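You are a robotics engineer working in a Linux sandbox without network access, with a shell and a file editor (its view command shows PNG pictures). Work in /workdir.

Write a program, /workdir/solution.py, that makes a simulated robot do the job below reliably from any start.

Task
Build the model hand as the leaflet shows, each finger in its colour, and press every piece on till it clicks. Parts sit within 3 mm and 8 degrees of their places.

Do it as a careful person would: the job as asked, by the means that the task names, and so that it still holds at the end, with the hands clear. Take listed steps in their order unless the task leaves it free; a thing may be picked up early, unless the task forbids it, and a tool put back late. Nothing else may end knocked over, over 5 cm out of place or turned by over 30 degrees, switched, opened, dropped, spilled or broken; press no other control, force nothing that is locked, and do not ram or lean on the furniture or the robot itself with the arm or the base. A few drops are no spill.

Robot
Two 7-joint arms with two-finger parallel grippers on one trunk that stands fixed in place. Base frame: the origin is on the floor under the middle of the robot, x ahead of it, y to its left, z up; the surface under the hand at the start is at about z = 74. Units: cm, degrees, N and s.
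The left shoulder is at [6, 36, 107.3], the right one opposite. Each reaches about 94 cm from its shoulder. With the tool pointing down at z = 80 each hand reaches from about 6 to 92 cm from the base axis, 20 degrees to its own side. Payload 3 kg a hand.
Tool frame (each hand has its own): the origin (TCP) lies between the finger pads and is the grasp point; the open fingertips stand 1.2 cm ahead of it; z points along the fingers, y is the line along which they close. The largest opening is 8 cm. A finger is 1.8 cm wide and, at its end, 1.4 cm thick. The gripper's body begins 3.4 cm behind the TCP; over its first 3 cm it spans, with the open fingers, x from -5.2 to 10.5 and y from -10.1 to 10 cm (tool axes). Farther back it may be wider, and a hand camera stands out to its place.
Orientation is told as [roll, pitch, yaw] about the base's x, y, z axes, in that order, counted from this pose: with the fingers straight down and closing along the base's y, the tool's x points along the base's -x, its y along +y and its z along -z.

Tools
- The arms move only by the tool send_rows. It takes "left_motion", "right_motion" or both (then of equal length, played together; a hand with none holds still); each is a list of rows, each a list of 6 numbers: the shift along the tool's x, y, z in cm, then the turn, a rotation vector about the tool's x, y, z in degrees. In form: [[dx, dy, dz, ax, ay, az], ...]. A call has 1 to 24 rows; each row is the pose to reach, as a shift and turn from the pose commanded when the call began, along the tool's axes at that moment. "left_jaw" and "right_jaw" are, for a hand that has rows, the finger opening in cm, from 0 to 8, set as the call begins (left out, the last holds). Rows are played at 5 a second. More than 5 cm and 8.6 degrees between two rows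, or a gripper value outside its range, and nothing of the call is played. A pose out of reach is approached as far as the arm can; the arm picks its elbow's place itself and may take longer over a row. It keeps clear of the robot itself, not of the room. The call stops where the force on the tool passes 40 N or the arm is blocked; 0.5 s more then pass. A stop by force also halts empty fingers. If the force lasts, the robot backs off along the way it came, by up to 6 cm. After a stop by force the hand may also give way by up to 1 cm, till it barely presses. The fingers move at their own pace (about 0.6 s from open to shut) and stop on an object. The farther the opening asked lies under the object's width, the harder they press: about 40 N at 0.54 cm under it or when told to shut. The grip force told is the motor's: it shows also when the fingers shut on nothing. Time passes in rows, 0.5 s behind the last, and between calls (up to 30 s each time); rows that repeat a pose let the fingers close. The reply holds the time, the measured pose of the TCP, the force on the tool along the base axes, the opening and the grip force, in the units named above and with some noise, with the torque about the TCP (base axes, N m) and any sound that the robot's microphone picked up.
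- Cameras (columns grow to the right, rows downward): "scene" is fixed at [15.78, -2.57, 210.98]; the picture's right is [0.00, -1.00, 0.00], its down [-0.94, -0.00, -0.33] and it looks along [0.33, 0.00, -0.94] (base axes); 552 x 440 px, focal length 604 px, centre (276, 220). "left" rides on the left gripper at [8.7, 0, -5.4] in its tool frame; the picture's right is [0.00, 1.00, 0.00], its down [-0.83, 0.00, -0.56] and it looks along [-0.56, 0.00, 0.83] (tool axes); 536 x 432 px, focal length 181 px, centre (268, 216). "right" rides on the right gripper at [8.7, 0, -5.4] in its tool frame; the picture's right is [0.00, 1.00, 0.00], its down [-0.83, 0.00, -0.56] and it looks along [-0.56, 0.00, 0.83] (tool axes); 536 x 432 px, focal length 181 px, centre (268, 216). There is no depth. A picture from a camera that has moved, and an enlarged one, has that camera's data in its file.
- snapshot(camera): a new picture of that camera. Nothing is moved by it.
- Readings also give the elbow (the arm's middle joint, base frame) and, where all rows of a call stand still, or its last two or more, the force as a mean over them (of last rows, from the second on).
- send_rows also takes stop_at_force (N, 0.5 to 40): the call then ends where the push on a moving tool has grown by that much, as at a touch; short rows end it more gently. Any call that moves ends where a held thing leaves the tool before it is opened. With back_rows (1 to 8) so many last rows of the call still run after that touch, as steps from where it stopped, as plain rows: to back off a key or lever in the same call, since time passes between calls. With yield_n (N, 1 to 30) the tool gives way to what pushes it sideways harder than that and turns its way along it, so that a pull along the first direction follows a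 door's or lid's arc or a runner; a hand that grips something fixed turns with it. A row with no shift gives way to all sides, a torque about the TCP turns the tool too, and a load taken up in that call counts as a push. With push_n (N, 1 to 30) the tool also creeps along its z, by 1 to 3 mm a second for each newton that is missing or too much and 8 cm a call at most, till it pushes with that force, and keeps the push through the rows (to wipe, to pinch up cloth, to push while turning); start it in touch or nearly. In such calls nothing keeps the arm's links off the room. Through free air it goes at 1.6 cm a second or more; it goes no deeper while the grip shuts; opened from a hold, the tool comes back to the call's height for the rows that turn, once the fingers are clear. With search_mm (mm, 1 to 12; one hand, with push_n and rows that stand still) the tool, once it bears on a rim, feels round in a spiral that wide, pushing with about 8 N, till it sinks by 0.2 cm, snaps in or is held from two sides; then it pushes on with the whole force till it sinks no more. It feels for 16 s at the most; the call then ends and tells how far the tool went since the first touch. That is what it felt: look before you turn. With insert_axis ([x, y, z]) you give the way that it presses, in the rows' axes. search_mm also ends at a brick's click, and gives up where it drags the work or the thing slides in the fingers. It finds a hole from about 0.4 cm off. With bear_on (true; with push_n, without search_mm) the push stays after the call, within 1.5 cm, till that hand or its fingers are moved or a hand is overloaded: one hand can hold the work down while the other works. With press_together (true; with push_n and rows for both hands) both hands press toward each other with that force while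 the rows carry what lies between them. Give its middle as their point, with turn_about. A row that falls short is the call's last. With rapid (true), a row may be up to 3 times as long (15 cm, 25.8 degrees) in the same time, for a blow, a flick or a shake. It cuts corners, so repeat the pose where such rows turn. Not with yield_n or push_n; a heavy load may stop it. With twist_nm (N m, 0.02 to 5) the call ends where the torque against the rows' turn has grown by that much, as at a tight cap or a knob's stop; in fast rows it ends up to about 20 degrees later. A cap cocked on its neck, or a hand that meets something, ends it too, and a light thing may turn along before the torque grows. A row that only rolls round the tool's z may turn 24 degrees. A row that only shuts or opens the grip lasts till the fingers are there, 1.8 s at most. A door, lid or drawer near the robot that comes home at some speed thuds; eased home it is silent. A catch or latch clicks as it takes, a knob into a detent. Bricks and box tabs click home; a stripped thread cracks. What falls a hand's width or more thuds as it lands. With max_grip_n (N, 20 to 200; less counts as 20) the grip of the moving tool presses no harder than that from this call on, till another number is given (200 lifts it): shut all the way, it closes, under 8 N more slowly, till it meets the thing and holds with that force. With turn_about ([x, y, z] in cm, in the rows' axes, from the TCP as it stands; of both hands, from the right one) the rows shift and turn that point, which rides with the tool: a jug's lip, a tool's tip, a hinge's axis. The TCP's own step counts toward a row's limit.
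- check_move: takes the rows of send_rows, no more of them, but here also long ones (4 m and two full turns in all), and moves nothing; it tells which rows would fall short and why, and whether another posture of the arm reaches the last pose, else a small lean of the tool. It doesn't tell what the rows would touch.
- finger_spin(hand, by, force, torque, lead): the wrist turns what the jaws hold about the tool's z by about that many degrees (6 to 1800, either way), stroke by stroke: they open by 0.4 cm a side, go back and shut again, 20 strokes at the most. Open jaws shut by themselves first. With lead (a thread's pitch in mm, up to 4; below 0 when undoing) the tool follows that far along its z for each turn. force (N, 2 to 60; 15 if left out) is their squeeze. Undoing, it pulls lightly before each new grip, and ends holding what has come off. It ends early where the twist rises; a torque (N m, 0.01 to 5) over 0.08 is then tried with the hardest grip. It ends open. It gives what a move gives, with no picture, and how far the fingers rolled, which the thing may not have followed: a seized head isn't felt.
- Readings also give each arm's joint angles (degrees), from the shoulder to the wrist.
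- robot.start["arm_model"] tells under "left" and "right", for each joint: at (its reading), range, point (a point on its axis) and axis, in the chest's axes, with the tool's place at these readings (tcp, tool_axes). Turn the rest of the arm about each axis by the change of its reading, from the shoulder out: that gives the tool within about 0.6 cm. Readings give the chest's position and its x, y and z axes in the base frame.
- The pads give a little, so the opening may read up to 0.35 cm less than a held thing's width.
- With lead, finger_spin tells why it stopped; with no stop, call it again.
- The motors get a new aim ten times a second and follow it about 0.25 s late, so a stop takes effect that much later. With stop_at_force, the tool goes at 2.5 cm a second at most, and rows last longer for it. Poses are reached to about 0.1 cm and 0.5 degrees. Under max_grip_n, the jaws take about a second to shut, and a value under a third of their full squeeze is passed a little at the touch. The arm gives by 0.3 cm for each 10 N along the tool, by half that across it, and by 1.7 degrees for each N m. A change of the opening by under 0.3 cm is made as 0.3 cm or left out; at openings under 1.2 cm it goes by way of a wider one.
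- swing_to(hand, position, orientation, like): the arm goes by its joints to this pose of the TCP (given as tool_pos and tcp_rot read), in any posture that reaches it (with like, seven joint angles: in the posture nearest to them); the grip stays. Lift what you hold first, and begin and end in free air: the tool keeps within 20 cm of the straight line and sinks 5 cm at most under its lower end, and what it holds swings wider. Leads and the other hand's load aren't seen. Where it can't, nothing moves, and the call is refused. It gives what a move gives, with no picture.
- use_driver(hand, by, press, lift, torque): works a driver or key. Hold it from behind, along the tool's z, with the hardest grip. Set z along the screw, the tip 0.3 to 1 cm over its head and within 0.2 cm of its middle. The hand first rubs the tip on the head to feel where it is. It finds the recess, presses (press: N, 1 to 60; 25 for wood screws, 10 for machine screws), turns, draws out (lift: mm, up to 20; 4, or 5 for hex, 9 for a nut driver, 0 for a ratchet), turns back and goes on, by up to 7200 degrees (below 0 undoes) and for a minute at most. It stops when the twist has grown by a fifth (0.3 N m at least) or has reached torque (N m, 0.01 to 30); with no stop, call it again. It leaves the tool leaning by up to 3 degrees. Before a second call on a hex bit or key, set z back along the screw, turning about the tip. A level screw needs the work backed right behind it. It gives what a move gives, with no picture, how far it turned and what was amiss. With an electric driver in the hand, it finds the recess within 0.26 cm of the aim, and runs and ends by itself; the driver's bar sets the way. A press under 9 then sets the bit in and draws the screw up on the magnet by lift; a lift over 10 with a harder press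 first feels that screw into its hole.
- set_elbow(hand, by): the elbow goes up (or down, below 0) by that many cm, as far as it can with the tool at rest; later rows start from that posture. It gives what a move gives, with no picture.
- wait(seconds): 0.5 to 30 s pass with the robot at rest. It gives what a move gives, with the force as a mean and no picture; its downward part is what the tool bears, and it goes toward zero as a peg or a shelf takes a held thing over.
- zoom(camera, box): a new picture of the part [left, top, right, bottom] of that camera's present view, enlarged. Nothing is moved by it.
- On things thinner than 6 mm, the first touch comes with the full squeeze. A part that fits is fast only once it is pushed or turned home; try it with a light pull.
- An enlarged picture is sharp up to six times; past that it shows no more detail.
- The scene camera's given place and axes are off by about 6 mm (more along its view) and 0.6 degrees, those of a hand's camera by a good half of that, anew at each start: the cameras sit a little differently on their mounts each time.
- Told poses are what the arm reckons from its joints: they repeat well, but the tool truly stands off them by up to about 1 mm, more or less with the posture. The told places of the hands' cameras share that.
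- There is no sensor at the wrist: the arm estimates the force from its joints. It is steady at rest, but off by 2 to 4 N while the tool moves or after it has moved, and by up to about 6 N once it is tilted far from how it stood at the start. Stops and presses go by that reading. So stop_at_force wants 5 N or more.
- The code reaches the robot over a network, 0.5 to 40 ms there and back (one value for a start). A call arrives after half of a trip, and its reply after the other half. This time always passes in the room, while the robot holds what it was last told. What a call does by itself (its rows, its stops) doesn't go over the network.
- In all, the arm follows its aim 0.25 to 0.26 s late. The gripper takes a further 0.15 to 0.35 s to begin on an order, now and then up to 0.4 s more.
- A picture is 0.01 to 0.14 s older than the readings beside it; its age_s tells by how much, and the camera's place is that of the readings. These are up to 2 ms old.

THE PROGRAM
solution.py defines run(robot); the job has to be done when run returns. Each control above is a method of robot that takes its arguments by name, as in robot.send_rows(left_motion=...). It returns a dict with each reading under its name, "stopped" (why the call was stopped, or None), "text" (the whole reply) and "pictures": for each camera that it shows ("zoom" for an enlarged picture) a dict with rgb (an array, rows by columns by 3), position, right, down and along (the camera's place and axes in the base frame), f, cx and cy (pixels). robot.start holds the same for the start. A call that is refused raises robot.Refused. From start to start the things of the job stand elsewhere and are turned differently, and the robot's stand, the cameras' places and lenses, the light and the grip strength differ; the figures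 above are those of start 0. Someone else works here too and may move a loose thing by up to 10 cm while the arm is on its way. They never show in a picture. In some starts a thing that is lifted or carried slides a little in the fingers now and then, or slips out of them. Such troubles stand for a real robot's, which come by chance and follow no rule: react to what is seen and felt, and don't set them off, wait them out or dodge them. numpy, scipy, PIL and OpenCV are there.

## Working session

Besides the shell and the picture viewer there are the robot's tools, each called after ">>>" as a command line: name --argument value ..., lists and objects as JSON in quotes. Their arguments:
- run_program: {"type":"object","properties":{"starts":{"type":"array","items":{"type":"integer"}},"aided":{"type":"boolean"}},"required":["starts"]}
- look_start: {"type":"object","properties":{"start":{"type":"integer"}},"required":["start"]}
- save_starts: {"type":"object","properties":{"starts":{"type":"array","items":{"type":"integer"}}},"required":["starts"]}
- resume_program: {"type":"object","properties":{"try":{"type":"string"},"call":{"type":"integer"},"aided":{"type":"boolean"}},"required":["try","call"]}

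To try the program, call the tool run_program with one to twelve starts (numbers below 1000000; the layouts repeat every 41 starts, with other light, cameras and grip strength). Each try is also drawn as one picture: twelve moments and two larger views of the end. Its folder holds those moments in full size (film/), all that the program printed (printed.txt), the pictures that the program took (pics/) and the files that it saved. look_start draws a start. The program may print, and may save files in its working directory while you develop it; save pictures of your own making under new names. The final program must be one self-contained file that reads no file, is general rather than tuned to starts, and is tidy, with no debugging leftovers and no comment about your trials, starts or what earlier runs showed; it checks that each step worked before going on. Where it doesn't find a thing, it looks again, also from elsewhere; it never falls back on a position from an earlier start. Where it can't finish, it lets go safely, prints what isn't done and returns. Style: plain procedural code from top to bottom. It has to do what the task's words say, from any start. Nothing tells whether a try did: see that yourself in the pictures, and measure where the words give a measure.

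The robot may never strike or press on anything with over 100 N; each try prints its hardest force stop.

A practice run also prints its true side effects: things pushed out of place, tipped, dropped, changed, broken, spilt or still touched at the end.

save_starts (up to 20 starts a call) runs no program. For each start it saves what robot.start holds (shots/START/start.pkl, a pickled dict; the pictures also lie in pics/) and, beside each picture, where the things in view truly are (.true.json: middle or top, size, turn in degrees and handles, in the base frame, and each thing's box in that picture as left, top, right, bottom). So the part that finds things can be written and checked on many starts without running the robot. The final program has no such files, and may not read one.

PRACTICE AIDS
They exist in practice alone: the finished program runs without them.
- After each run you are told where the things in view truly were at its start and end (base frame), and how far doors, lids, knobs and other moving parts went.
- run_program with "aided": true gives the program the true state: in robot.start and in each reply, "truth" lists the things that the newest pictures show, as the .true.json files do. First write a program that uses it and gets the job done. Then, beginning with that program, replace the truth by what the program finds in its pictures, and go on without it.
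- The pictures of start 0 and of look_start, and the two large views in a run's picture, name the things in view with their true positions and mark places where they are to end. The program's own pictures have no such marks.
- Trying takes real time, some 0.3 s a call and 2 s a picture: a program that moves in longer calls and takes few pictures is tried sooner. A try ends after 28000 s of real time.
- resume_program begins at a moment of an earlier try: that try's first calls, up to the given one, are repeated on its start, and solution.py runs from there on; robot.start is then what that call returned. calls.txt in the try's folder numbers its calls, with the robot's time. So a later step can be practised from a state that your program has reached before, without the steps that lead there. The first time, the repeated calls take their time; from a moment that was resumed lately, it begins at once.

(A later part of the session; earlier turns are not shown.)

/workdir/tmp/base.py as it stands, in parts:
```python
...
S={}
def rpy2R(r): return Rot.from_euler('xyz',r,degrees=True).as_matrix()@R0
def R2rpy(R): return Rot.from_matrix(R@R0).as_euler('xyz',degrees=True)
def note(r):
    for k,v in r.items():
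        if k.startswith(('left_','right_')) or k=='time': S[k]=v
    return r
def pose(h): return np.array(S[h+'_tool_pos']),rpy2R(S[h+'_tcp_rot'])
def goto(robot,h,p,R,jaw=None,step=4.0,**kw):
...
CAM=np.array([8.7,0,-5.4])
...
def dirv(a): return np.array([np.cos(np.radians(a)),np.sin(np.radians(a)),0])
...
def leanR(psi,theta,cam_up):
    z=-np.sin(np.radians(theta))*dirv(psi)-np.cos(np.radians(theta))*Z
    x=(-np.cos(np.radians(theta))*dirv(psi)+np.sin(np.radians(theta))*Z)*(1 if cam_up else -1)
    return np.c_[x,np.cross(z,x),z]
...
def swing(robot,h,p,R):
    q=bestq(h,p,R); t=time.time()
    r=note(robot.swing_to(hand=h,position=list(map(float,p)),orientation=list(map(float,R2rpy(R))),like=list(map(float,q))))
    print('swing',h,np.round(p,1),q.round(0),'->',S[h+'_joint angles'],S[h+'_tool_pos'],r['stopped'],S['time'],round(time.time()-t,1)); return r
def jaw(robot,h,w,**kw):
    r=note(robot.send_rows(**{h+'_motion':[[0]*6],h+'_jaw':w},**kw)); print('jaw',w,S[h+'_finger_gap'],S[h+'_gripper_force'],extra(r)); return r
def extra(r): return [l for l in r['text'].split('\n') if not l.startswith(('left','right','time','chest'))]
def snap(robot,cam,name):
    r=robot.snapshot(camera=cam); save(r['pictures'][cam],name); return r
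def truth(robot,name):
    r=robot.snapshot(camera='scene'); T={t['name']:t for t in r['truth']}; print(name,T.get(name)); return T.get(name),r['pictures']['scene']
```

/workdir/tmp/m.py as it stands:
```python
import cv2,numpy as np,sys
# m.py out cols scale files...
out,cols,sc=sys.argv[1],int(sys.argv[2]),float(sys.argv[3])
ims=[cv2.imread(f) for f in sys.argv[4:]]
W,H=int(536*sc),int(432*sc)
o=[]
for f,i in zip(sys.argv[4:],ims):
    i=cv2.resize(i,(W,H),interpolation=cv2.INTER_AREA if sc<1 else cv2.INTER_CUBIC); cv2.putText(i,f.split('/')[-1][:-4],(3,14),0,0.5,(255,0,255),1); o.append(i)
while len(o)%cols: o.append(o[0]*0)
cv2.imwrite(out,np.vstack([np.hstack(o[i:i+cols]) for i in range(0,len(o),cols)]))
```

View /workdir/tmp/a.png

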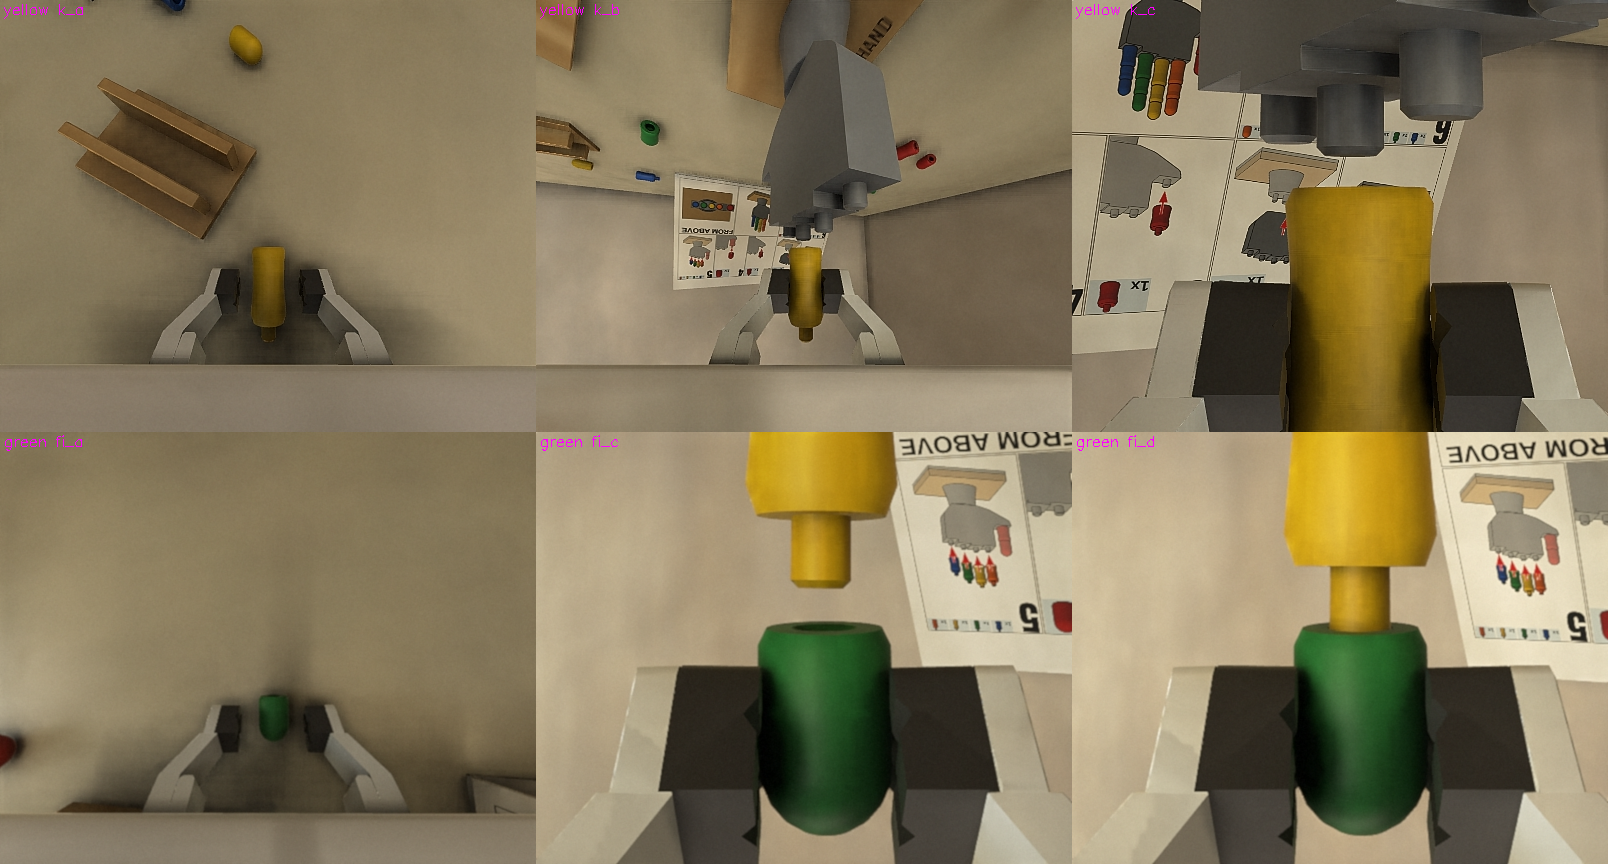

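```bash
cd /workdir; cat tmp/base.py > solution.py; cat >> solution.py <<'E'
def F(h): return S[h+'_wrist_force']
def run(robot):
    note(robot.start); h='right'
    ex,ez=dirv(-82),dirv(-172); n=np.cross(ez,ex)
    O=np.array([72.2,-41.7,75.2])+1.7*ex-4.75*ez
    P=np.c_[ex,n,ez]
    b=np.radians(25); y=np.sin(b)*ex+np.cos(b)*ez
    g=O-7.15*ex+3.45*ez; g[2]=75.4
    R=np.c_[np.cross(y,-Z),y,-Z]
    if R[0,0]>0: R=R@np.diag([-1,-1,1])
    print(R2rpy(R))
    swing(robot,h,g+20*Z,R); goto(robot,h,g+4*Z,R,jaw=3.3); goto(robot,h,g,R,step=2); snap(robot,h,'a'); print(F(h))
    jaw(robot,h,0); snap(robot,h,'b'); truth(robot,'printed palm')
    robot.wait(seconds=1); print(F(h))
    goto(robot,h,g+15*Z,R,step=2); note(robot.wait(seconds=3)); print(F(h),S['right_ft_torque']); snap(robot,h,'c'); truth(robot,'printed palm')
    inh=R.T@P; oh=R.T@(O-g)
    # palm's top toward the left, thumb side toward the robot or away, whichever keeps the same face up
    ez2=dirv(110); ex2=np.cross(n,ez2); P2=np.c_[ex2,n,ez2]; O2=np.array([50,-8,102.])
    R2=P2@inh.T; print(R2rpy(R2))
    swing(robot,h,O2-R2@oh,R2); snap(robot,h,'d'); truth(robot,'printed palm')
    l=np.radians(25); z=-(np.sin(l)*ex2+np.cos(l)*ez2); gb=O2+0.5*ex2+6.9*ez2
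    for s in (1,-1):
        Rb=np.c_[np.cross(s*n,z),s*n,z]
        if Rb[:,0]@ex2>0: break
    swing(robot,'left',gb-12*z,Rb); snap(robot,'left','e')
    r=goto(robot,'left',gb,Rb,jaw=5,step=2); print(extra(r)); snap(robot,'scene','f')
    jaw(robot,'left',0); print(F('left'),F('right')); jaw(robot,'right',3.5)
    goto(robot,h,pose(h)[0]+12*Z,R2); truth(robot,'printed palm'); snap(robot,'right','g'); snap(robot,'left','h')
E
```

```text
(no output)
```

>>> run_program --starts '[2]' --aided true

```text
start 2: the program crashed; ended at 21 s after 15 calls; force stops 0; side effects: model palm is still touched; picture: runs/011_start2/film.png
truly, at the start (base frame, cm): wrist stand middle [57.8, -9.4, 77.8], turned 136.0 degrees; printed palm middle [72.2, -41.7, 75.2], turned -82.0 degrees; red knuckle joint middle [81.9, -7.5, 75.0], turned -62.0 degrees; red finger tip middle [78.3, 23.0, 74.9], turned 164.0 degrees; orange knuckle joint middle [54.4, 8.8, 74.9], turned 147.0 degrees; orange finger joint middle [83.0, -22.5, 74.9], turned 106.0 degrees; orange finger tip middle [66.7, 28.1, 74.8], turned 159.0 degrees; yellow knuckle joint middle [60.4, -34.2, 75.8], turned -25.0 degrees; yellow finger joint middle [57.1, 2.6, 74.9], turned -175.0 degrees; yellow finger tip middle [74.0, -26.9, 74.8], turned 5.0 degrees; green knuckle joint middle [79.1, -15.1, 74.9], turned 110.0 degrees; green finger joint middle [75.1, -1.4, 74.9], turned -78.0 degrees; green finger tip middle [80.0, 14.2, 74.8], turned -21.0 degrees; blue knuckle joint middle [75.4, -21.8, 74.9], turned 140.0 degrees; blue finger joint middle [59.1, -42.2, 74.8], turned 109.0 degrees; blue finger tip middle [69.1, -10.0, 74.7], turned 154.0 degrees
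truly, at the end (base frame, cm): wrist stand middle [57.8, -9.4, 77.8], turned 136.0 degrees; printed palm middle [50.0, -2.9, 102.1], turned -161.0 degrees; red knuckle joint middle [81.9, -7.5, 75.0], turned -62.0 degrees; red finger tip middle [78.3, 23.0, 74.9], turned 164.0 degrees; orange knuckle joint middle [54.4, 8.8, 74.9], turned 147.0 degrees; orange finger joint middle [83.0, -22.5, 74.9], turned 106.0 degrees; orange finger tip middle [66.7, 28.1, 74.8], turned 159.0 degrees; yellow knuckle joint middle [60.4, -34.2, 75.8], turned -25.0 degrees; yellow finger joint middle [57.1, 2.6, 74.9], turned -175.0 degrees; yellow finger tip middle [74.0, -26.9, 74.8], turned 5.0 degrees; green knuckle joint middle [79.1, -15.1, 74.9], turned 110.0 degrees; green finger joint middle [75.1, -1.4, 74.9], turned -78.0 degrees; green finger tip middle [80.0, 14.2, 74.8], turned -21.0 degrees; blue knuckle joint middle [75.4, -21.8, 74.9], turned 140.0 degrees; blue finger joint middle [59.1, -42.2, 74.8], turned 109.0 degrees; blue finger tip middle [69.1, -10.0, 74.7], turned 154.0 degrees
[  0.   0. -57.]
swing right [ 72.7 -36.1  95.4] [ 2. 27. -3. 98.  1. 55. 56.] -> [2.8, 27.4, -3.3, 97.9, 2.1, 55.0, 55.5] [72.71, -36.05, 95.5] None 2.5 1.7
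goto right [ 72.73 -36.12  79.4 ] -> [72.77, -36.23, 79.32] [0.1, -0.1, -57.4] None [] 1.51
goto right [ 72.73 -36.12  75.4 ] -> [72.78, -36.1, 75.42] [0.2, -0.2, -56.9] None [] 0.83
[-0.3, 1.0, 0.0]
jaw 0 2.23 41.3 []
printed palm {'name': 'printed palm', 'centre': [72.2, -41.6, 75.2], 'size': [12.6, 2.4, 9.5], 'yaw': -83.0, 'tilt': 90, 'foot_top_z': [74.0, 76.4]}
[-0.7, 1.1, 0.0]
goto right [ 72.73 -36.12  90.4 ] -> [72.76, -36.1, 90.38] [-0.1, 0.0, -56.9] None [] 2.18
[-0.6, 0.6, -0.8] [0.02, -0.13, -0.09]
printed palm {'name': 'printed palm', 'centre': [72.2, -41.6, 90.2], 'size': [12.6, 2.4, 9.5], 'yaw': -83.0, 'tilt': 90, 'foot_top_z': [89.0, 91.5]}
[   0.    0. -135.]
swing right [ 55.5  -2.3 102.2] [  13.   12.   23.  111.   -6.   58. -187.] -> [9.3, 12.5, 26.4, 111.2, -6.6, 57.8, -186.3] [55.52, -2.35, 102.26] None 20.8 6.9
printed palm {'name': 'printed palm', 'centre': [50.0, -2.9, 102.1], 'size': [12.6, 2.4, 9.5], 'yaw': -161.0, 'tilt': 90, 'foot_top_z': [100.8, 103.3]}
Traceback (most recent call last):
  File "solution.py", line 109, in run
    swing(robot,'left',gb-12*z,Rb); snap(robot,'left','e')
    ~~~~~^^^^^^^^^^^^^^^^^^^^^^^^^
  File "solution.py", line 76, in swing
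    r=note(robot.swing_to(hand=h,position=list(map(float,p)),orientation=list(map(float,R2rpy(R))),like=list(map(float,q))))
                                                                                                             ~~~^^^^^^^^^
TypeError: 'NoneType' object is not iterable
```

```bash
cd /workdir; python3 - <<'E'
s=open('solution.py').read()
i=s.index('def run(robot):')
s=s[:i]+'''def run(robot):
    note(robot.start); h='right'
    ez2=dirv(109); ex2=dirv(-161); n=np.cross(ez2,ex2); O2=np.array([50,-2.9,102.05])+1.7*ex2-4.75*ez2
    sh=np.array([10,-8,-4.]); p,R2=pose(h); goto(robot,h,p+sh,R2); O2+=sh
    l=np.radians(20); z=-(np.sin(l)*ex2+np.cos(l)*ez2); gb=O2+0.5*ex2+6.9*ez2
    for s in (1,-1):
        Rb=np.c_[np.cross(s*n,z),s*n,z]
        if Rb[:,0]@ex2>0: break
    swing(robot,'left',gb-8*z,Rb); snap(robot,'left','e')
    r=goto(robot,'left',gb,Rb,jaw=5,step=2); print(extra(r)); snap(robot,'scene','f')
    jaw(robot,'left',0); print(F('left'),F('right')); jaw(robot,'right',3.5)
    goto(robot,h,pose(h)[0]+8*Z,R2); truth(robot,'printed palm'); snap(robot,'right','g'); snap(robot,'left','h')
'''
open('solution.py','w').write(s)
E
```

```text
(no output)
```

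>>> resume_program --try "runs/011_start2" --call 15 --aided true

```text
start 2: the program ran to its end; ended at 32 s after 11 calls; force stops 0; side effects: model palm is still touched; picture: runs/012_start2/film.png
truly, at the start (base frame, cm): wrist stand middle [57.8, -9.4, 77.8], turned 136.0 degrees; printed palm middle [72.2, -41.7, 75.2], turned -82.0 degrees; red knuckle joint middle [81.9, -7.5, 75.0], turned -62.0 degrees; red finger tip middle [78.3, 23.0, 74.9], turned 164.0 degrees; orange knuckle joint middle [54.4, 8.8, 74.9], turned 147.0 degrees; orange finger joint middle [83.0, -22.5, 74.9], turned 106.0 degrees; orange finger tip middle [66.7, 28.1, 74.8], turned 159.0 degrees; yellow knuckle joint middle [60.4, -34.2, 75.8], turned -25.0 degrees; yellow finger joint middle [57.1, 2.6, 74.9], turned -175.0 degrees; yellow finger tip middle [74.0, -26.9, 74.8], turned 5.0 degrees; green knuckle joint middle [79.1, -15.1, 74.9], turned 110.0 degrees; green finger joint middle [75.1, -1.4, 74.9], turned -78.0 degrees; green finger tip middle [80.0, 14.2, 74.8], turned -21.0 degrees; blue knuckle joint middle [75.4, -21.8, 74.9], turned 140.0 degrees; blue finger joint middle [59.1, -42.2, 74.8], turned 109.0 degrees; blue finger tip middle [69.1, -10.0, 74.7], turned 154.0 degrees
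truly, at the end (base frame, cm): wrist stand middle [57.8, -9.4, 77.8], turned 136.0 degrees; printed palm middle [59.9, -10.9, 98.0], turned -162.0 degrees; red knuckle joint middle [81.9, -7.5, 75.0], turned -62.0 degrees; red finger tip middle [78.3, 23.0, 74.9], turned 164.0 degrees; orange knuckle joint middle [54.4, 8.8, 74.9], turned 147.0 degrees; orange finger joint middle [83.0, -22.5, 74.9], turned 106.0 degrees; orange finger tip middle [66.7, 28.1, 74.8], turned 159.0 degrees; yellow knuckle joint middle [60.4, -34.2, 75.8], turned -25.0 degrees; yellow finger joint middle [57.1, 2.6, 74.9], turned -175.0 degrees; yellow finger tip middle [74.0, -26.9, 74.8], turned 5.0 degrees; green knuckle joint middle [79.1, -15.1, 74.9], turned 110.0 degrees; green finger joint middle [75.1, -1.4, 74.9], turned -78.0 degrees; green finger tip middle [80.0, 14.2, 74.8], turned -21.0 degrees; blue knuckle joint middle [75.4, -21.8, 74.9], turned 140.0 degrees; blue finger joint middle [59.1, -42.2, 74.8], turned 109.0 degrees; blue finger tip middle [69.1, -10.0, 74.7], turned 154.0 degrees
goto right [ 65.51 -10.37  98.29] -> [65.57, -10.36, 98.25] [0.0, 0.0, -135.1] None [] 1.25
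swing left [52.2 -3.4 98. ] [ 39.  12.  -2. 140. 164.  62. -82.] -> [32.4, 12.0, 4.1, 139.5, 163.4, 62.5, -82.7] [52.2, -3.34, 98.01] None 26.8 5.9
goto left [57.22 -9.58 98.05] -> [57.26, -9.62, 98.07] [-89.7, -0.1, 39.1] None [] 2.13
[]
jaw 0 2.38 40.6 []
[2.7, 1.0, 1.3] [-1.0, -1.8, 0.3]
jaw 3.5 3.53 0.1 []
goto right [ 65.53 -10.36 106.19] -> [65.49, -10.3, 106.22] [0.0, 0.0, -134.9] None [] 1.47
printed palm {'name': 'printed palm', 'centre': [59.9, -10.9, 98.0], 'size': [12.6, 2.4, 9.5], 'yaw': -162.0, 'tilt': 90, 'foot_top_z': [96.8, 99.2]}
```

```bash
cd /workdir; R=runs/012_start2; python3 tmp/m.py tmp/a.png 3 1 runs/011_start2/a.png runs/011_start2/c.png $R/e.png $R/f.png $R/g.png $R/h.png
```

```text
(no output)
```

View /workdir/tmp/a.png

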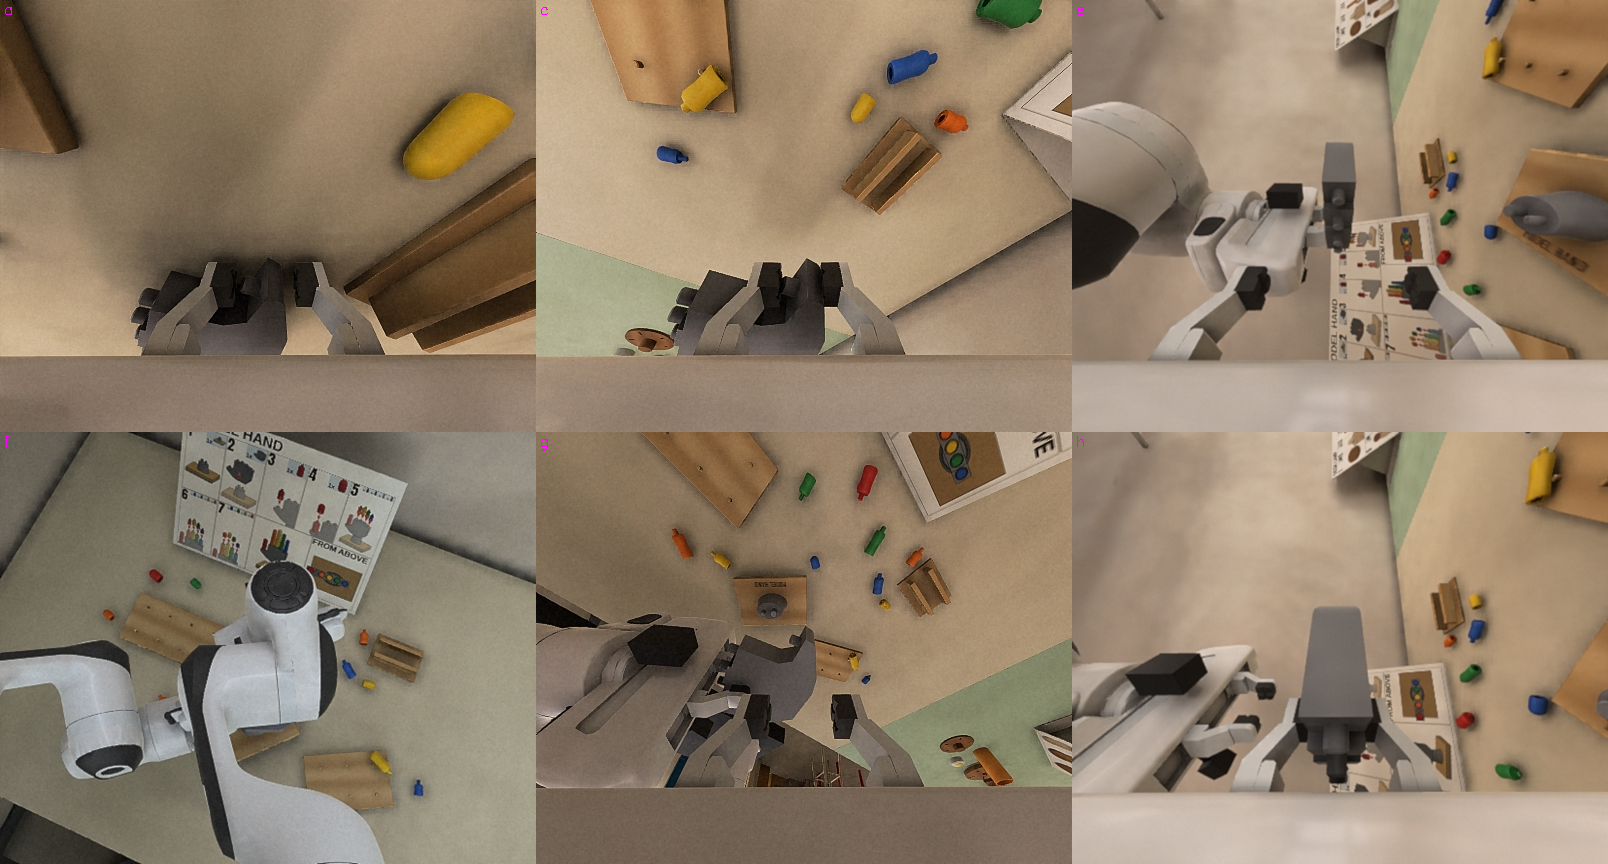

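```bash
cd /workdir; cat tmp/base.py > solution.py; cat >> solution.py <<'E'
def F(h): return S[h+'_wrist_force']
def run(robot):
    note(robot.start); h='right'
    c=np.array([88.0,-26.2,76.4]); R=leanR(187,40,True)
    tip=R@np.array([-.9,0,1.2]); p=c-tip
    swing(robot,h,p+15*Z-5*dirv(7),R); goto(robot,h,p+1.2*Z,R,jaw=2.0); snap(robot,h,'a')
    r=goto(robot,h,p-0.6*Z,R,stop_at_force=6); print(F(h))
    d=R.T@np.array([-4,-12,0.])
    r=note(robot.send_rows(right_motion=[list(map(float,np.r_[d*(i+1)/12,0,0,0])) for i in range(12)])); print(extra(r),pose(h)[0],F(h))
    snap(robot,h,'b'); goto(robot,h,pose(h)[0]+15*Z,R); truth(robot,'printed palm')
    # nudge the rack and a board
    R=rpy2R([0,0,0]); swing(robot,h,[63,-42,95],R); goto(robot,h,[63,-40.5,75.45],R,jaw=0)
    r=goto(robot,h,[63,-37.0,75.45],R,stop_at_force=12); print(F(h)); goto(robot,h,[63,-41,90],R)
    goto(robot,h,[78,-34,90],R); goto(robot,h,[78,-33.5,76],R)
    r=goto(robot,h,[78,-29.5,76],R,stop_at_force=12); print(F(h)); goto(robot,h,[78,-34,100],R)
    r=snap(robot,h,'c'); print([t for t in r['truth'] if 'finger' not in t['name'] and 'joint' not in t['name']])
E
```

```text
(no output)
```

>>> run_program --starts '[0]' --aided true

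```text
start 0: the program ran to its end; ended at 29 s after 17 calls; force stops 0; side effects: none; picture: runs/013_start0/film.png
truly, at the start (base frame, cm): wrist stand middle [55.3, -4.6, 77.8], turned -148.0 degrees; printed palm middle [88.6, -25.2, 75.2], turned 135.0 degrees; red knuckle joint middle [62.1, 34.4, 75.0], turned 57.0 degrees; red finger tip middle [73.3, -7.9, 74.9], turned 170.0 degrees; orange knuckle joint middle [76.1, 7.8, 74.9], turned -56.0 degrees; orange finger joint middle [68.4, -2.7, 74.9], turned 2.0 degrees; orange finger tip middle [73.0, 16.3, 74.8], turned -172.0 degrees; yellow knuckle joint middle [60.5, -17.9, 74.9], turned 86.0 degrees; yellow finger joint middle [78.0, 14.1, 74.9], turned -46.0 degrees; yellow finger tip middle [69.9, -15.9, 74.8], turned -98.0 degrees; green knuckle joint middle [50.5, -22.6, 74.9], turned -157.0 degrees; green finger joint middle [51.9, 24.9, 74.9], turned 142.0 degrees; green finger tip middle [70.6, 10.4, 74.8], turned -73.0 degrees; blue knuckle joint middle [75.8, -13.9, 74.9], turned 118.0 degrees; blue finger joint middle [55.8, -39.3, 74.8], turned 149.0 degrees; blue finger tip middle [68.0, 5.3, 74.7], turned -64.0 degrees
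truly, at the end (base frame, cm): wrist stand middle [55.3, -4.6, 77.8], turned -148.0 degrees; printed palm middle [87.8, -28.1, 75.2], turned 133.0 degrees; red knuckle joint middle [62.1, 34.4, 75.0], turned 57.0 degrees; red finger tip middle [73.3, -7.9, 74.9], turned 170.0 degrees; orange knuckle joint middle [76.1, 7.8, 74.9], turned -56.0 degrees; orange finger joint middle [68.4, -2.7, 74.9], turned 2.0 degrees; orange finger tip middle [73.0, 16.3, 74.8], turned -172.0 degrees; yellow knuckle joint middle [60.5, -17.9, 74.9], turned 86.0 degrees; yellow finger joint middle [78.0, 14.1, 74.9], turned -46.0 degrees; yellow finger tip middle [69.9, -15.9, 74.8], turned -98.0 degrees; green knuckle joint middle [50.5, -22.6, 74.9], turned -157.0 degrees; green finger joint middle [51.9, 24.9, 74.9], turned 142.0 degrees; green finger tip middle [70.6, 10.4, 74.8], turned -73.0 degrees; blue knuckle joint middle [75.8, -13.9, 74.9], turned 118.0 degrees; blue finger joint middle [55.8, -39.3, 74.8], turned 149.0 degrees; blue finger tip middle [68.0, 5.3, 74.7], turned -64.0 degrees
swing right [ 83.  -26.8  92.9] [   7.   39.    0.  101.    1.    1. -181.] -> [6.7, 38.6, 0.3, 100.8, 1.2, 0.7, -181.6] [82.93, -26.85, 92.86] None 5.3 4.2
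goto right [ 87.92 -26.21  79.1 ] -> [87.91, -26.12, 79.11] [0.2, 40.1, -173.2] None [] 1.79
goto right [ 87.92 -26.21  77.3 ] -> [87.98, -26.18, 77.91] [-0.3, 40.0, -173.0] stopped in row 1 (right hand): the force on the tool changed by as much as was asked; the commanded pose now lies on the row's line, as far along as the tool got [] 1.68
[-0.9, 2.1, 0.0]
[] [ 83.97 -38.29  77.9 ] [0.0, 1.5, 0.2]
goto right [ 83.97 -38.29  92.9 ] -> [83.95, -38.31, 92.87] [0.2, 39.7, -173.0] None [] 1.03
printed palm {'name': 'printed palm', 'centre': [87.8, -28.1, 75.2], 'size': [12.6, 2.4, 9.5], 'yaw': 133.0, 'tilt': 90, 'foot_top_z': [74.0, 76.4]}
swing right [ 63 -42  95] [ -1.  13.  -5. 121.   1.  46.  -7.] -> [-0.5, 12.8, -5.6, 121.1, 1.5, 46.0, -7.2] [63.0, -41.97, 95.01] None 17.7 3.2
goto right [ 63.   -40.5   75.45] -> [62.97, -40.49, 75.5] [0.3, 0.1, -0.3] None [] 1.19
goto right [ 63.   -37.    75.45] -> [62.96, -36.95, 75.43] [-0.2, 0.0, 0.2] None [] 1.88
[-0.4, 1.4, 1.0]
goto right [ 63 -41  90] -> [62.96, -41.03, 89.95] [0.3, 0.1, -0.3] None [] 1.06
goto right [ 78 -34  90] -> [78.03, -33.88, 89.93] [-0.1, 0.2, -0.1] None [] 1.36
goto right [ 78.  -33.5  76. ] -> [78.09, -33.55, 76.04] [0.0, -0.2, 0.5] None [] 1.26
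goto right [ 78.  -29.5  76. ] -> [77.94, -29.58, 76.0] [-0.1, -0.2, 0.0] None [] 1.98
[0.6, 0.1, -0.6]
goto right [ 78 -34 100] -> [78.11, -33.93, 99.94] [0.0, 0.1, 0.0] None [] 1.71
[{'name': 'wrist stand', 'centre': [55.3, -4.6, 77.8], 'size': [14.0, 10.0, 7.6], 'yaw': -148.0, 'tilt': 0, 'foot_top_z': [74.0, 81.6]}, {'name': 'printed palm', 'centre': [87.8, -28.1, 75.2], 'size': [12.6, 2.4, 9.5], 'yaw': 133.0, 'tilt': 90, 'foot_top_z': [74.0, 76.4]}]
```

```bash
cd /workdir; R=runs/013_start0; python3 tmp/m.py tmp/a.png 3 1 $R/film/00*.png $R/film/11*.png $R/a.png; grep -l "dowel\|rack" shots/*/pics/*.true.json | head -3; grep -o "{'name': '[a-z ]*\(board\|rack\)[^}]*}" -rh runs/*/printed.txt | head
```

```text
(no output)
```

View /workdir/tmp/a.png

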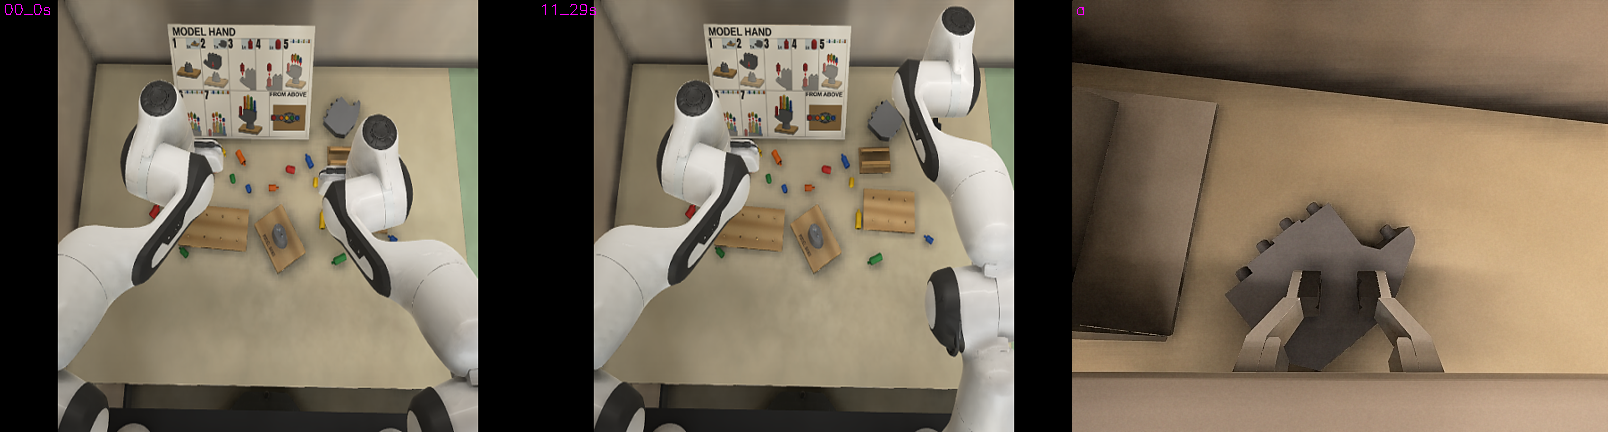

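```bash
cd /workdir; cat tmp/base.py > solution.py; cat >> solution.py <<'E'
def run(robot):
    note(robot.start); T={t['name']:t for t in robot.start['truth']}; D={'start':robot.start,'views':[],'fingers':{},'close':[]}
    R=leanR(180,34.2,True)
    def zoom(h,box): 
        return robot.zoom(camera=h,box=box)['pictures']['zoom']
    for h,s in (('right',-1),('left',1)):
        swing(robot,h,np.array([48,22*s,112])-R@CAM,R)
    for x in (48,76):
        for h,s in (('right',-1),('left',1)):
            if x!=48: goto(robot,h,np.array([x,22*s,112])-R@CAM,R)
            r=robot.snapshot(camera=h)
            for t in r['truth']: T.setdefault(t['name'],t)
            D['views'].append((h,dict(S),[r['pictures'][h],zoom(h,[54,110,268,283]),zoom(h,[268,110,482,283])]))
            if x==48: D['fingers'][h]=(dict(S),[zoom(h,[140,250,230,322]),zoom(h,[306,250,396,322])])
    D['truth']=T
    if abs(T['wrist stand']['centre'][0]-55.3)<0.15 and abs(T['wrist stand']['centre'][1]+4.6)<0.15:
        for h,s in (('right',-1),('left',1)):
            for n,t in T.items():
                c=np.array(t['centre'])
                if c[1]*s>0 and ('finger' in n or 'joint' in n):
                    goto(robot,h,c+[0,0,18]-R@CAM,R)
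                    D['close'].append((h,n,dict(S),zoom(h,[223,180,313,252])))
            goto(robot,h,np.array([60,35*s,112])-R@CAM,R)
    pickle.dump(D,open('survey.pkl','wb'))
E
```

```text
(no output)
```

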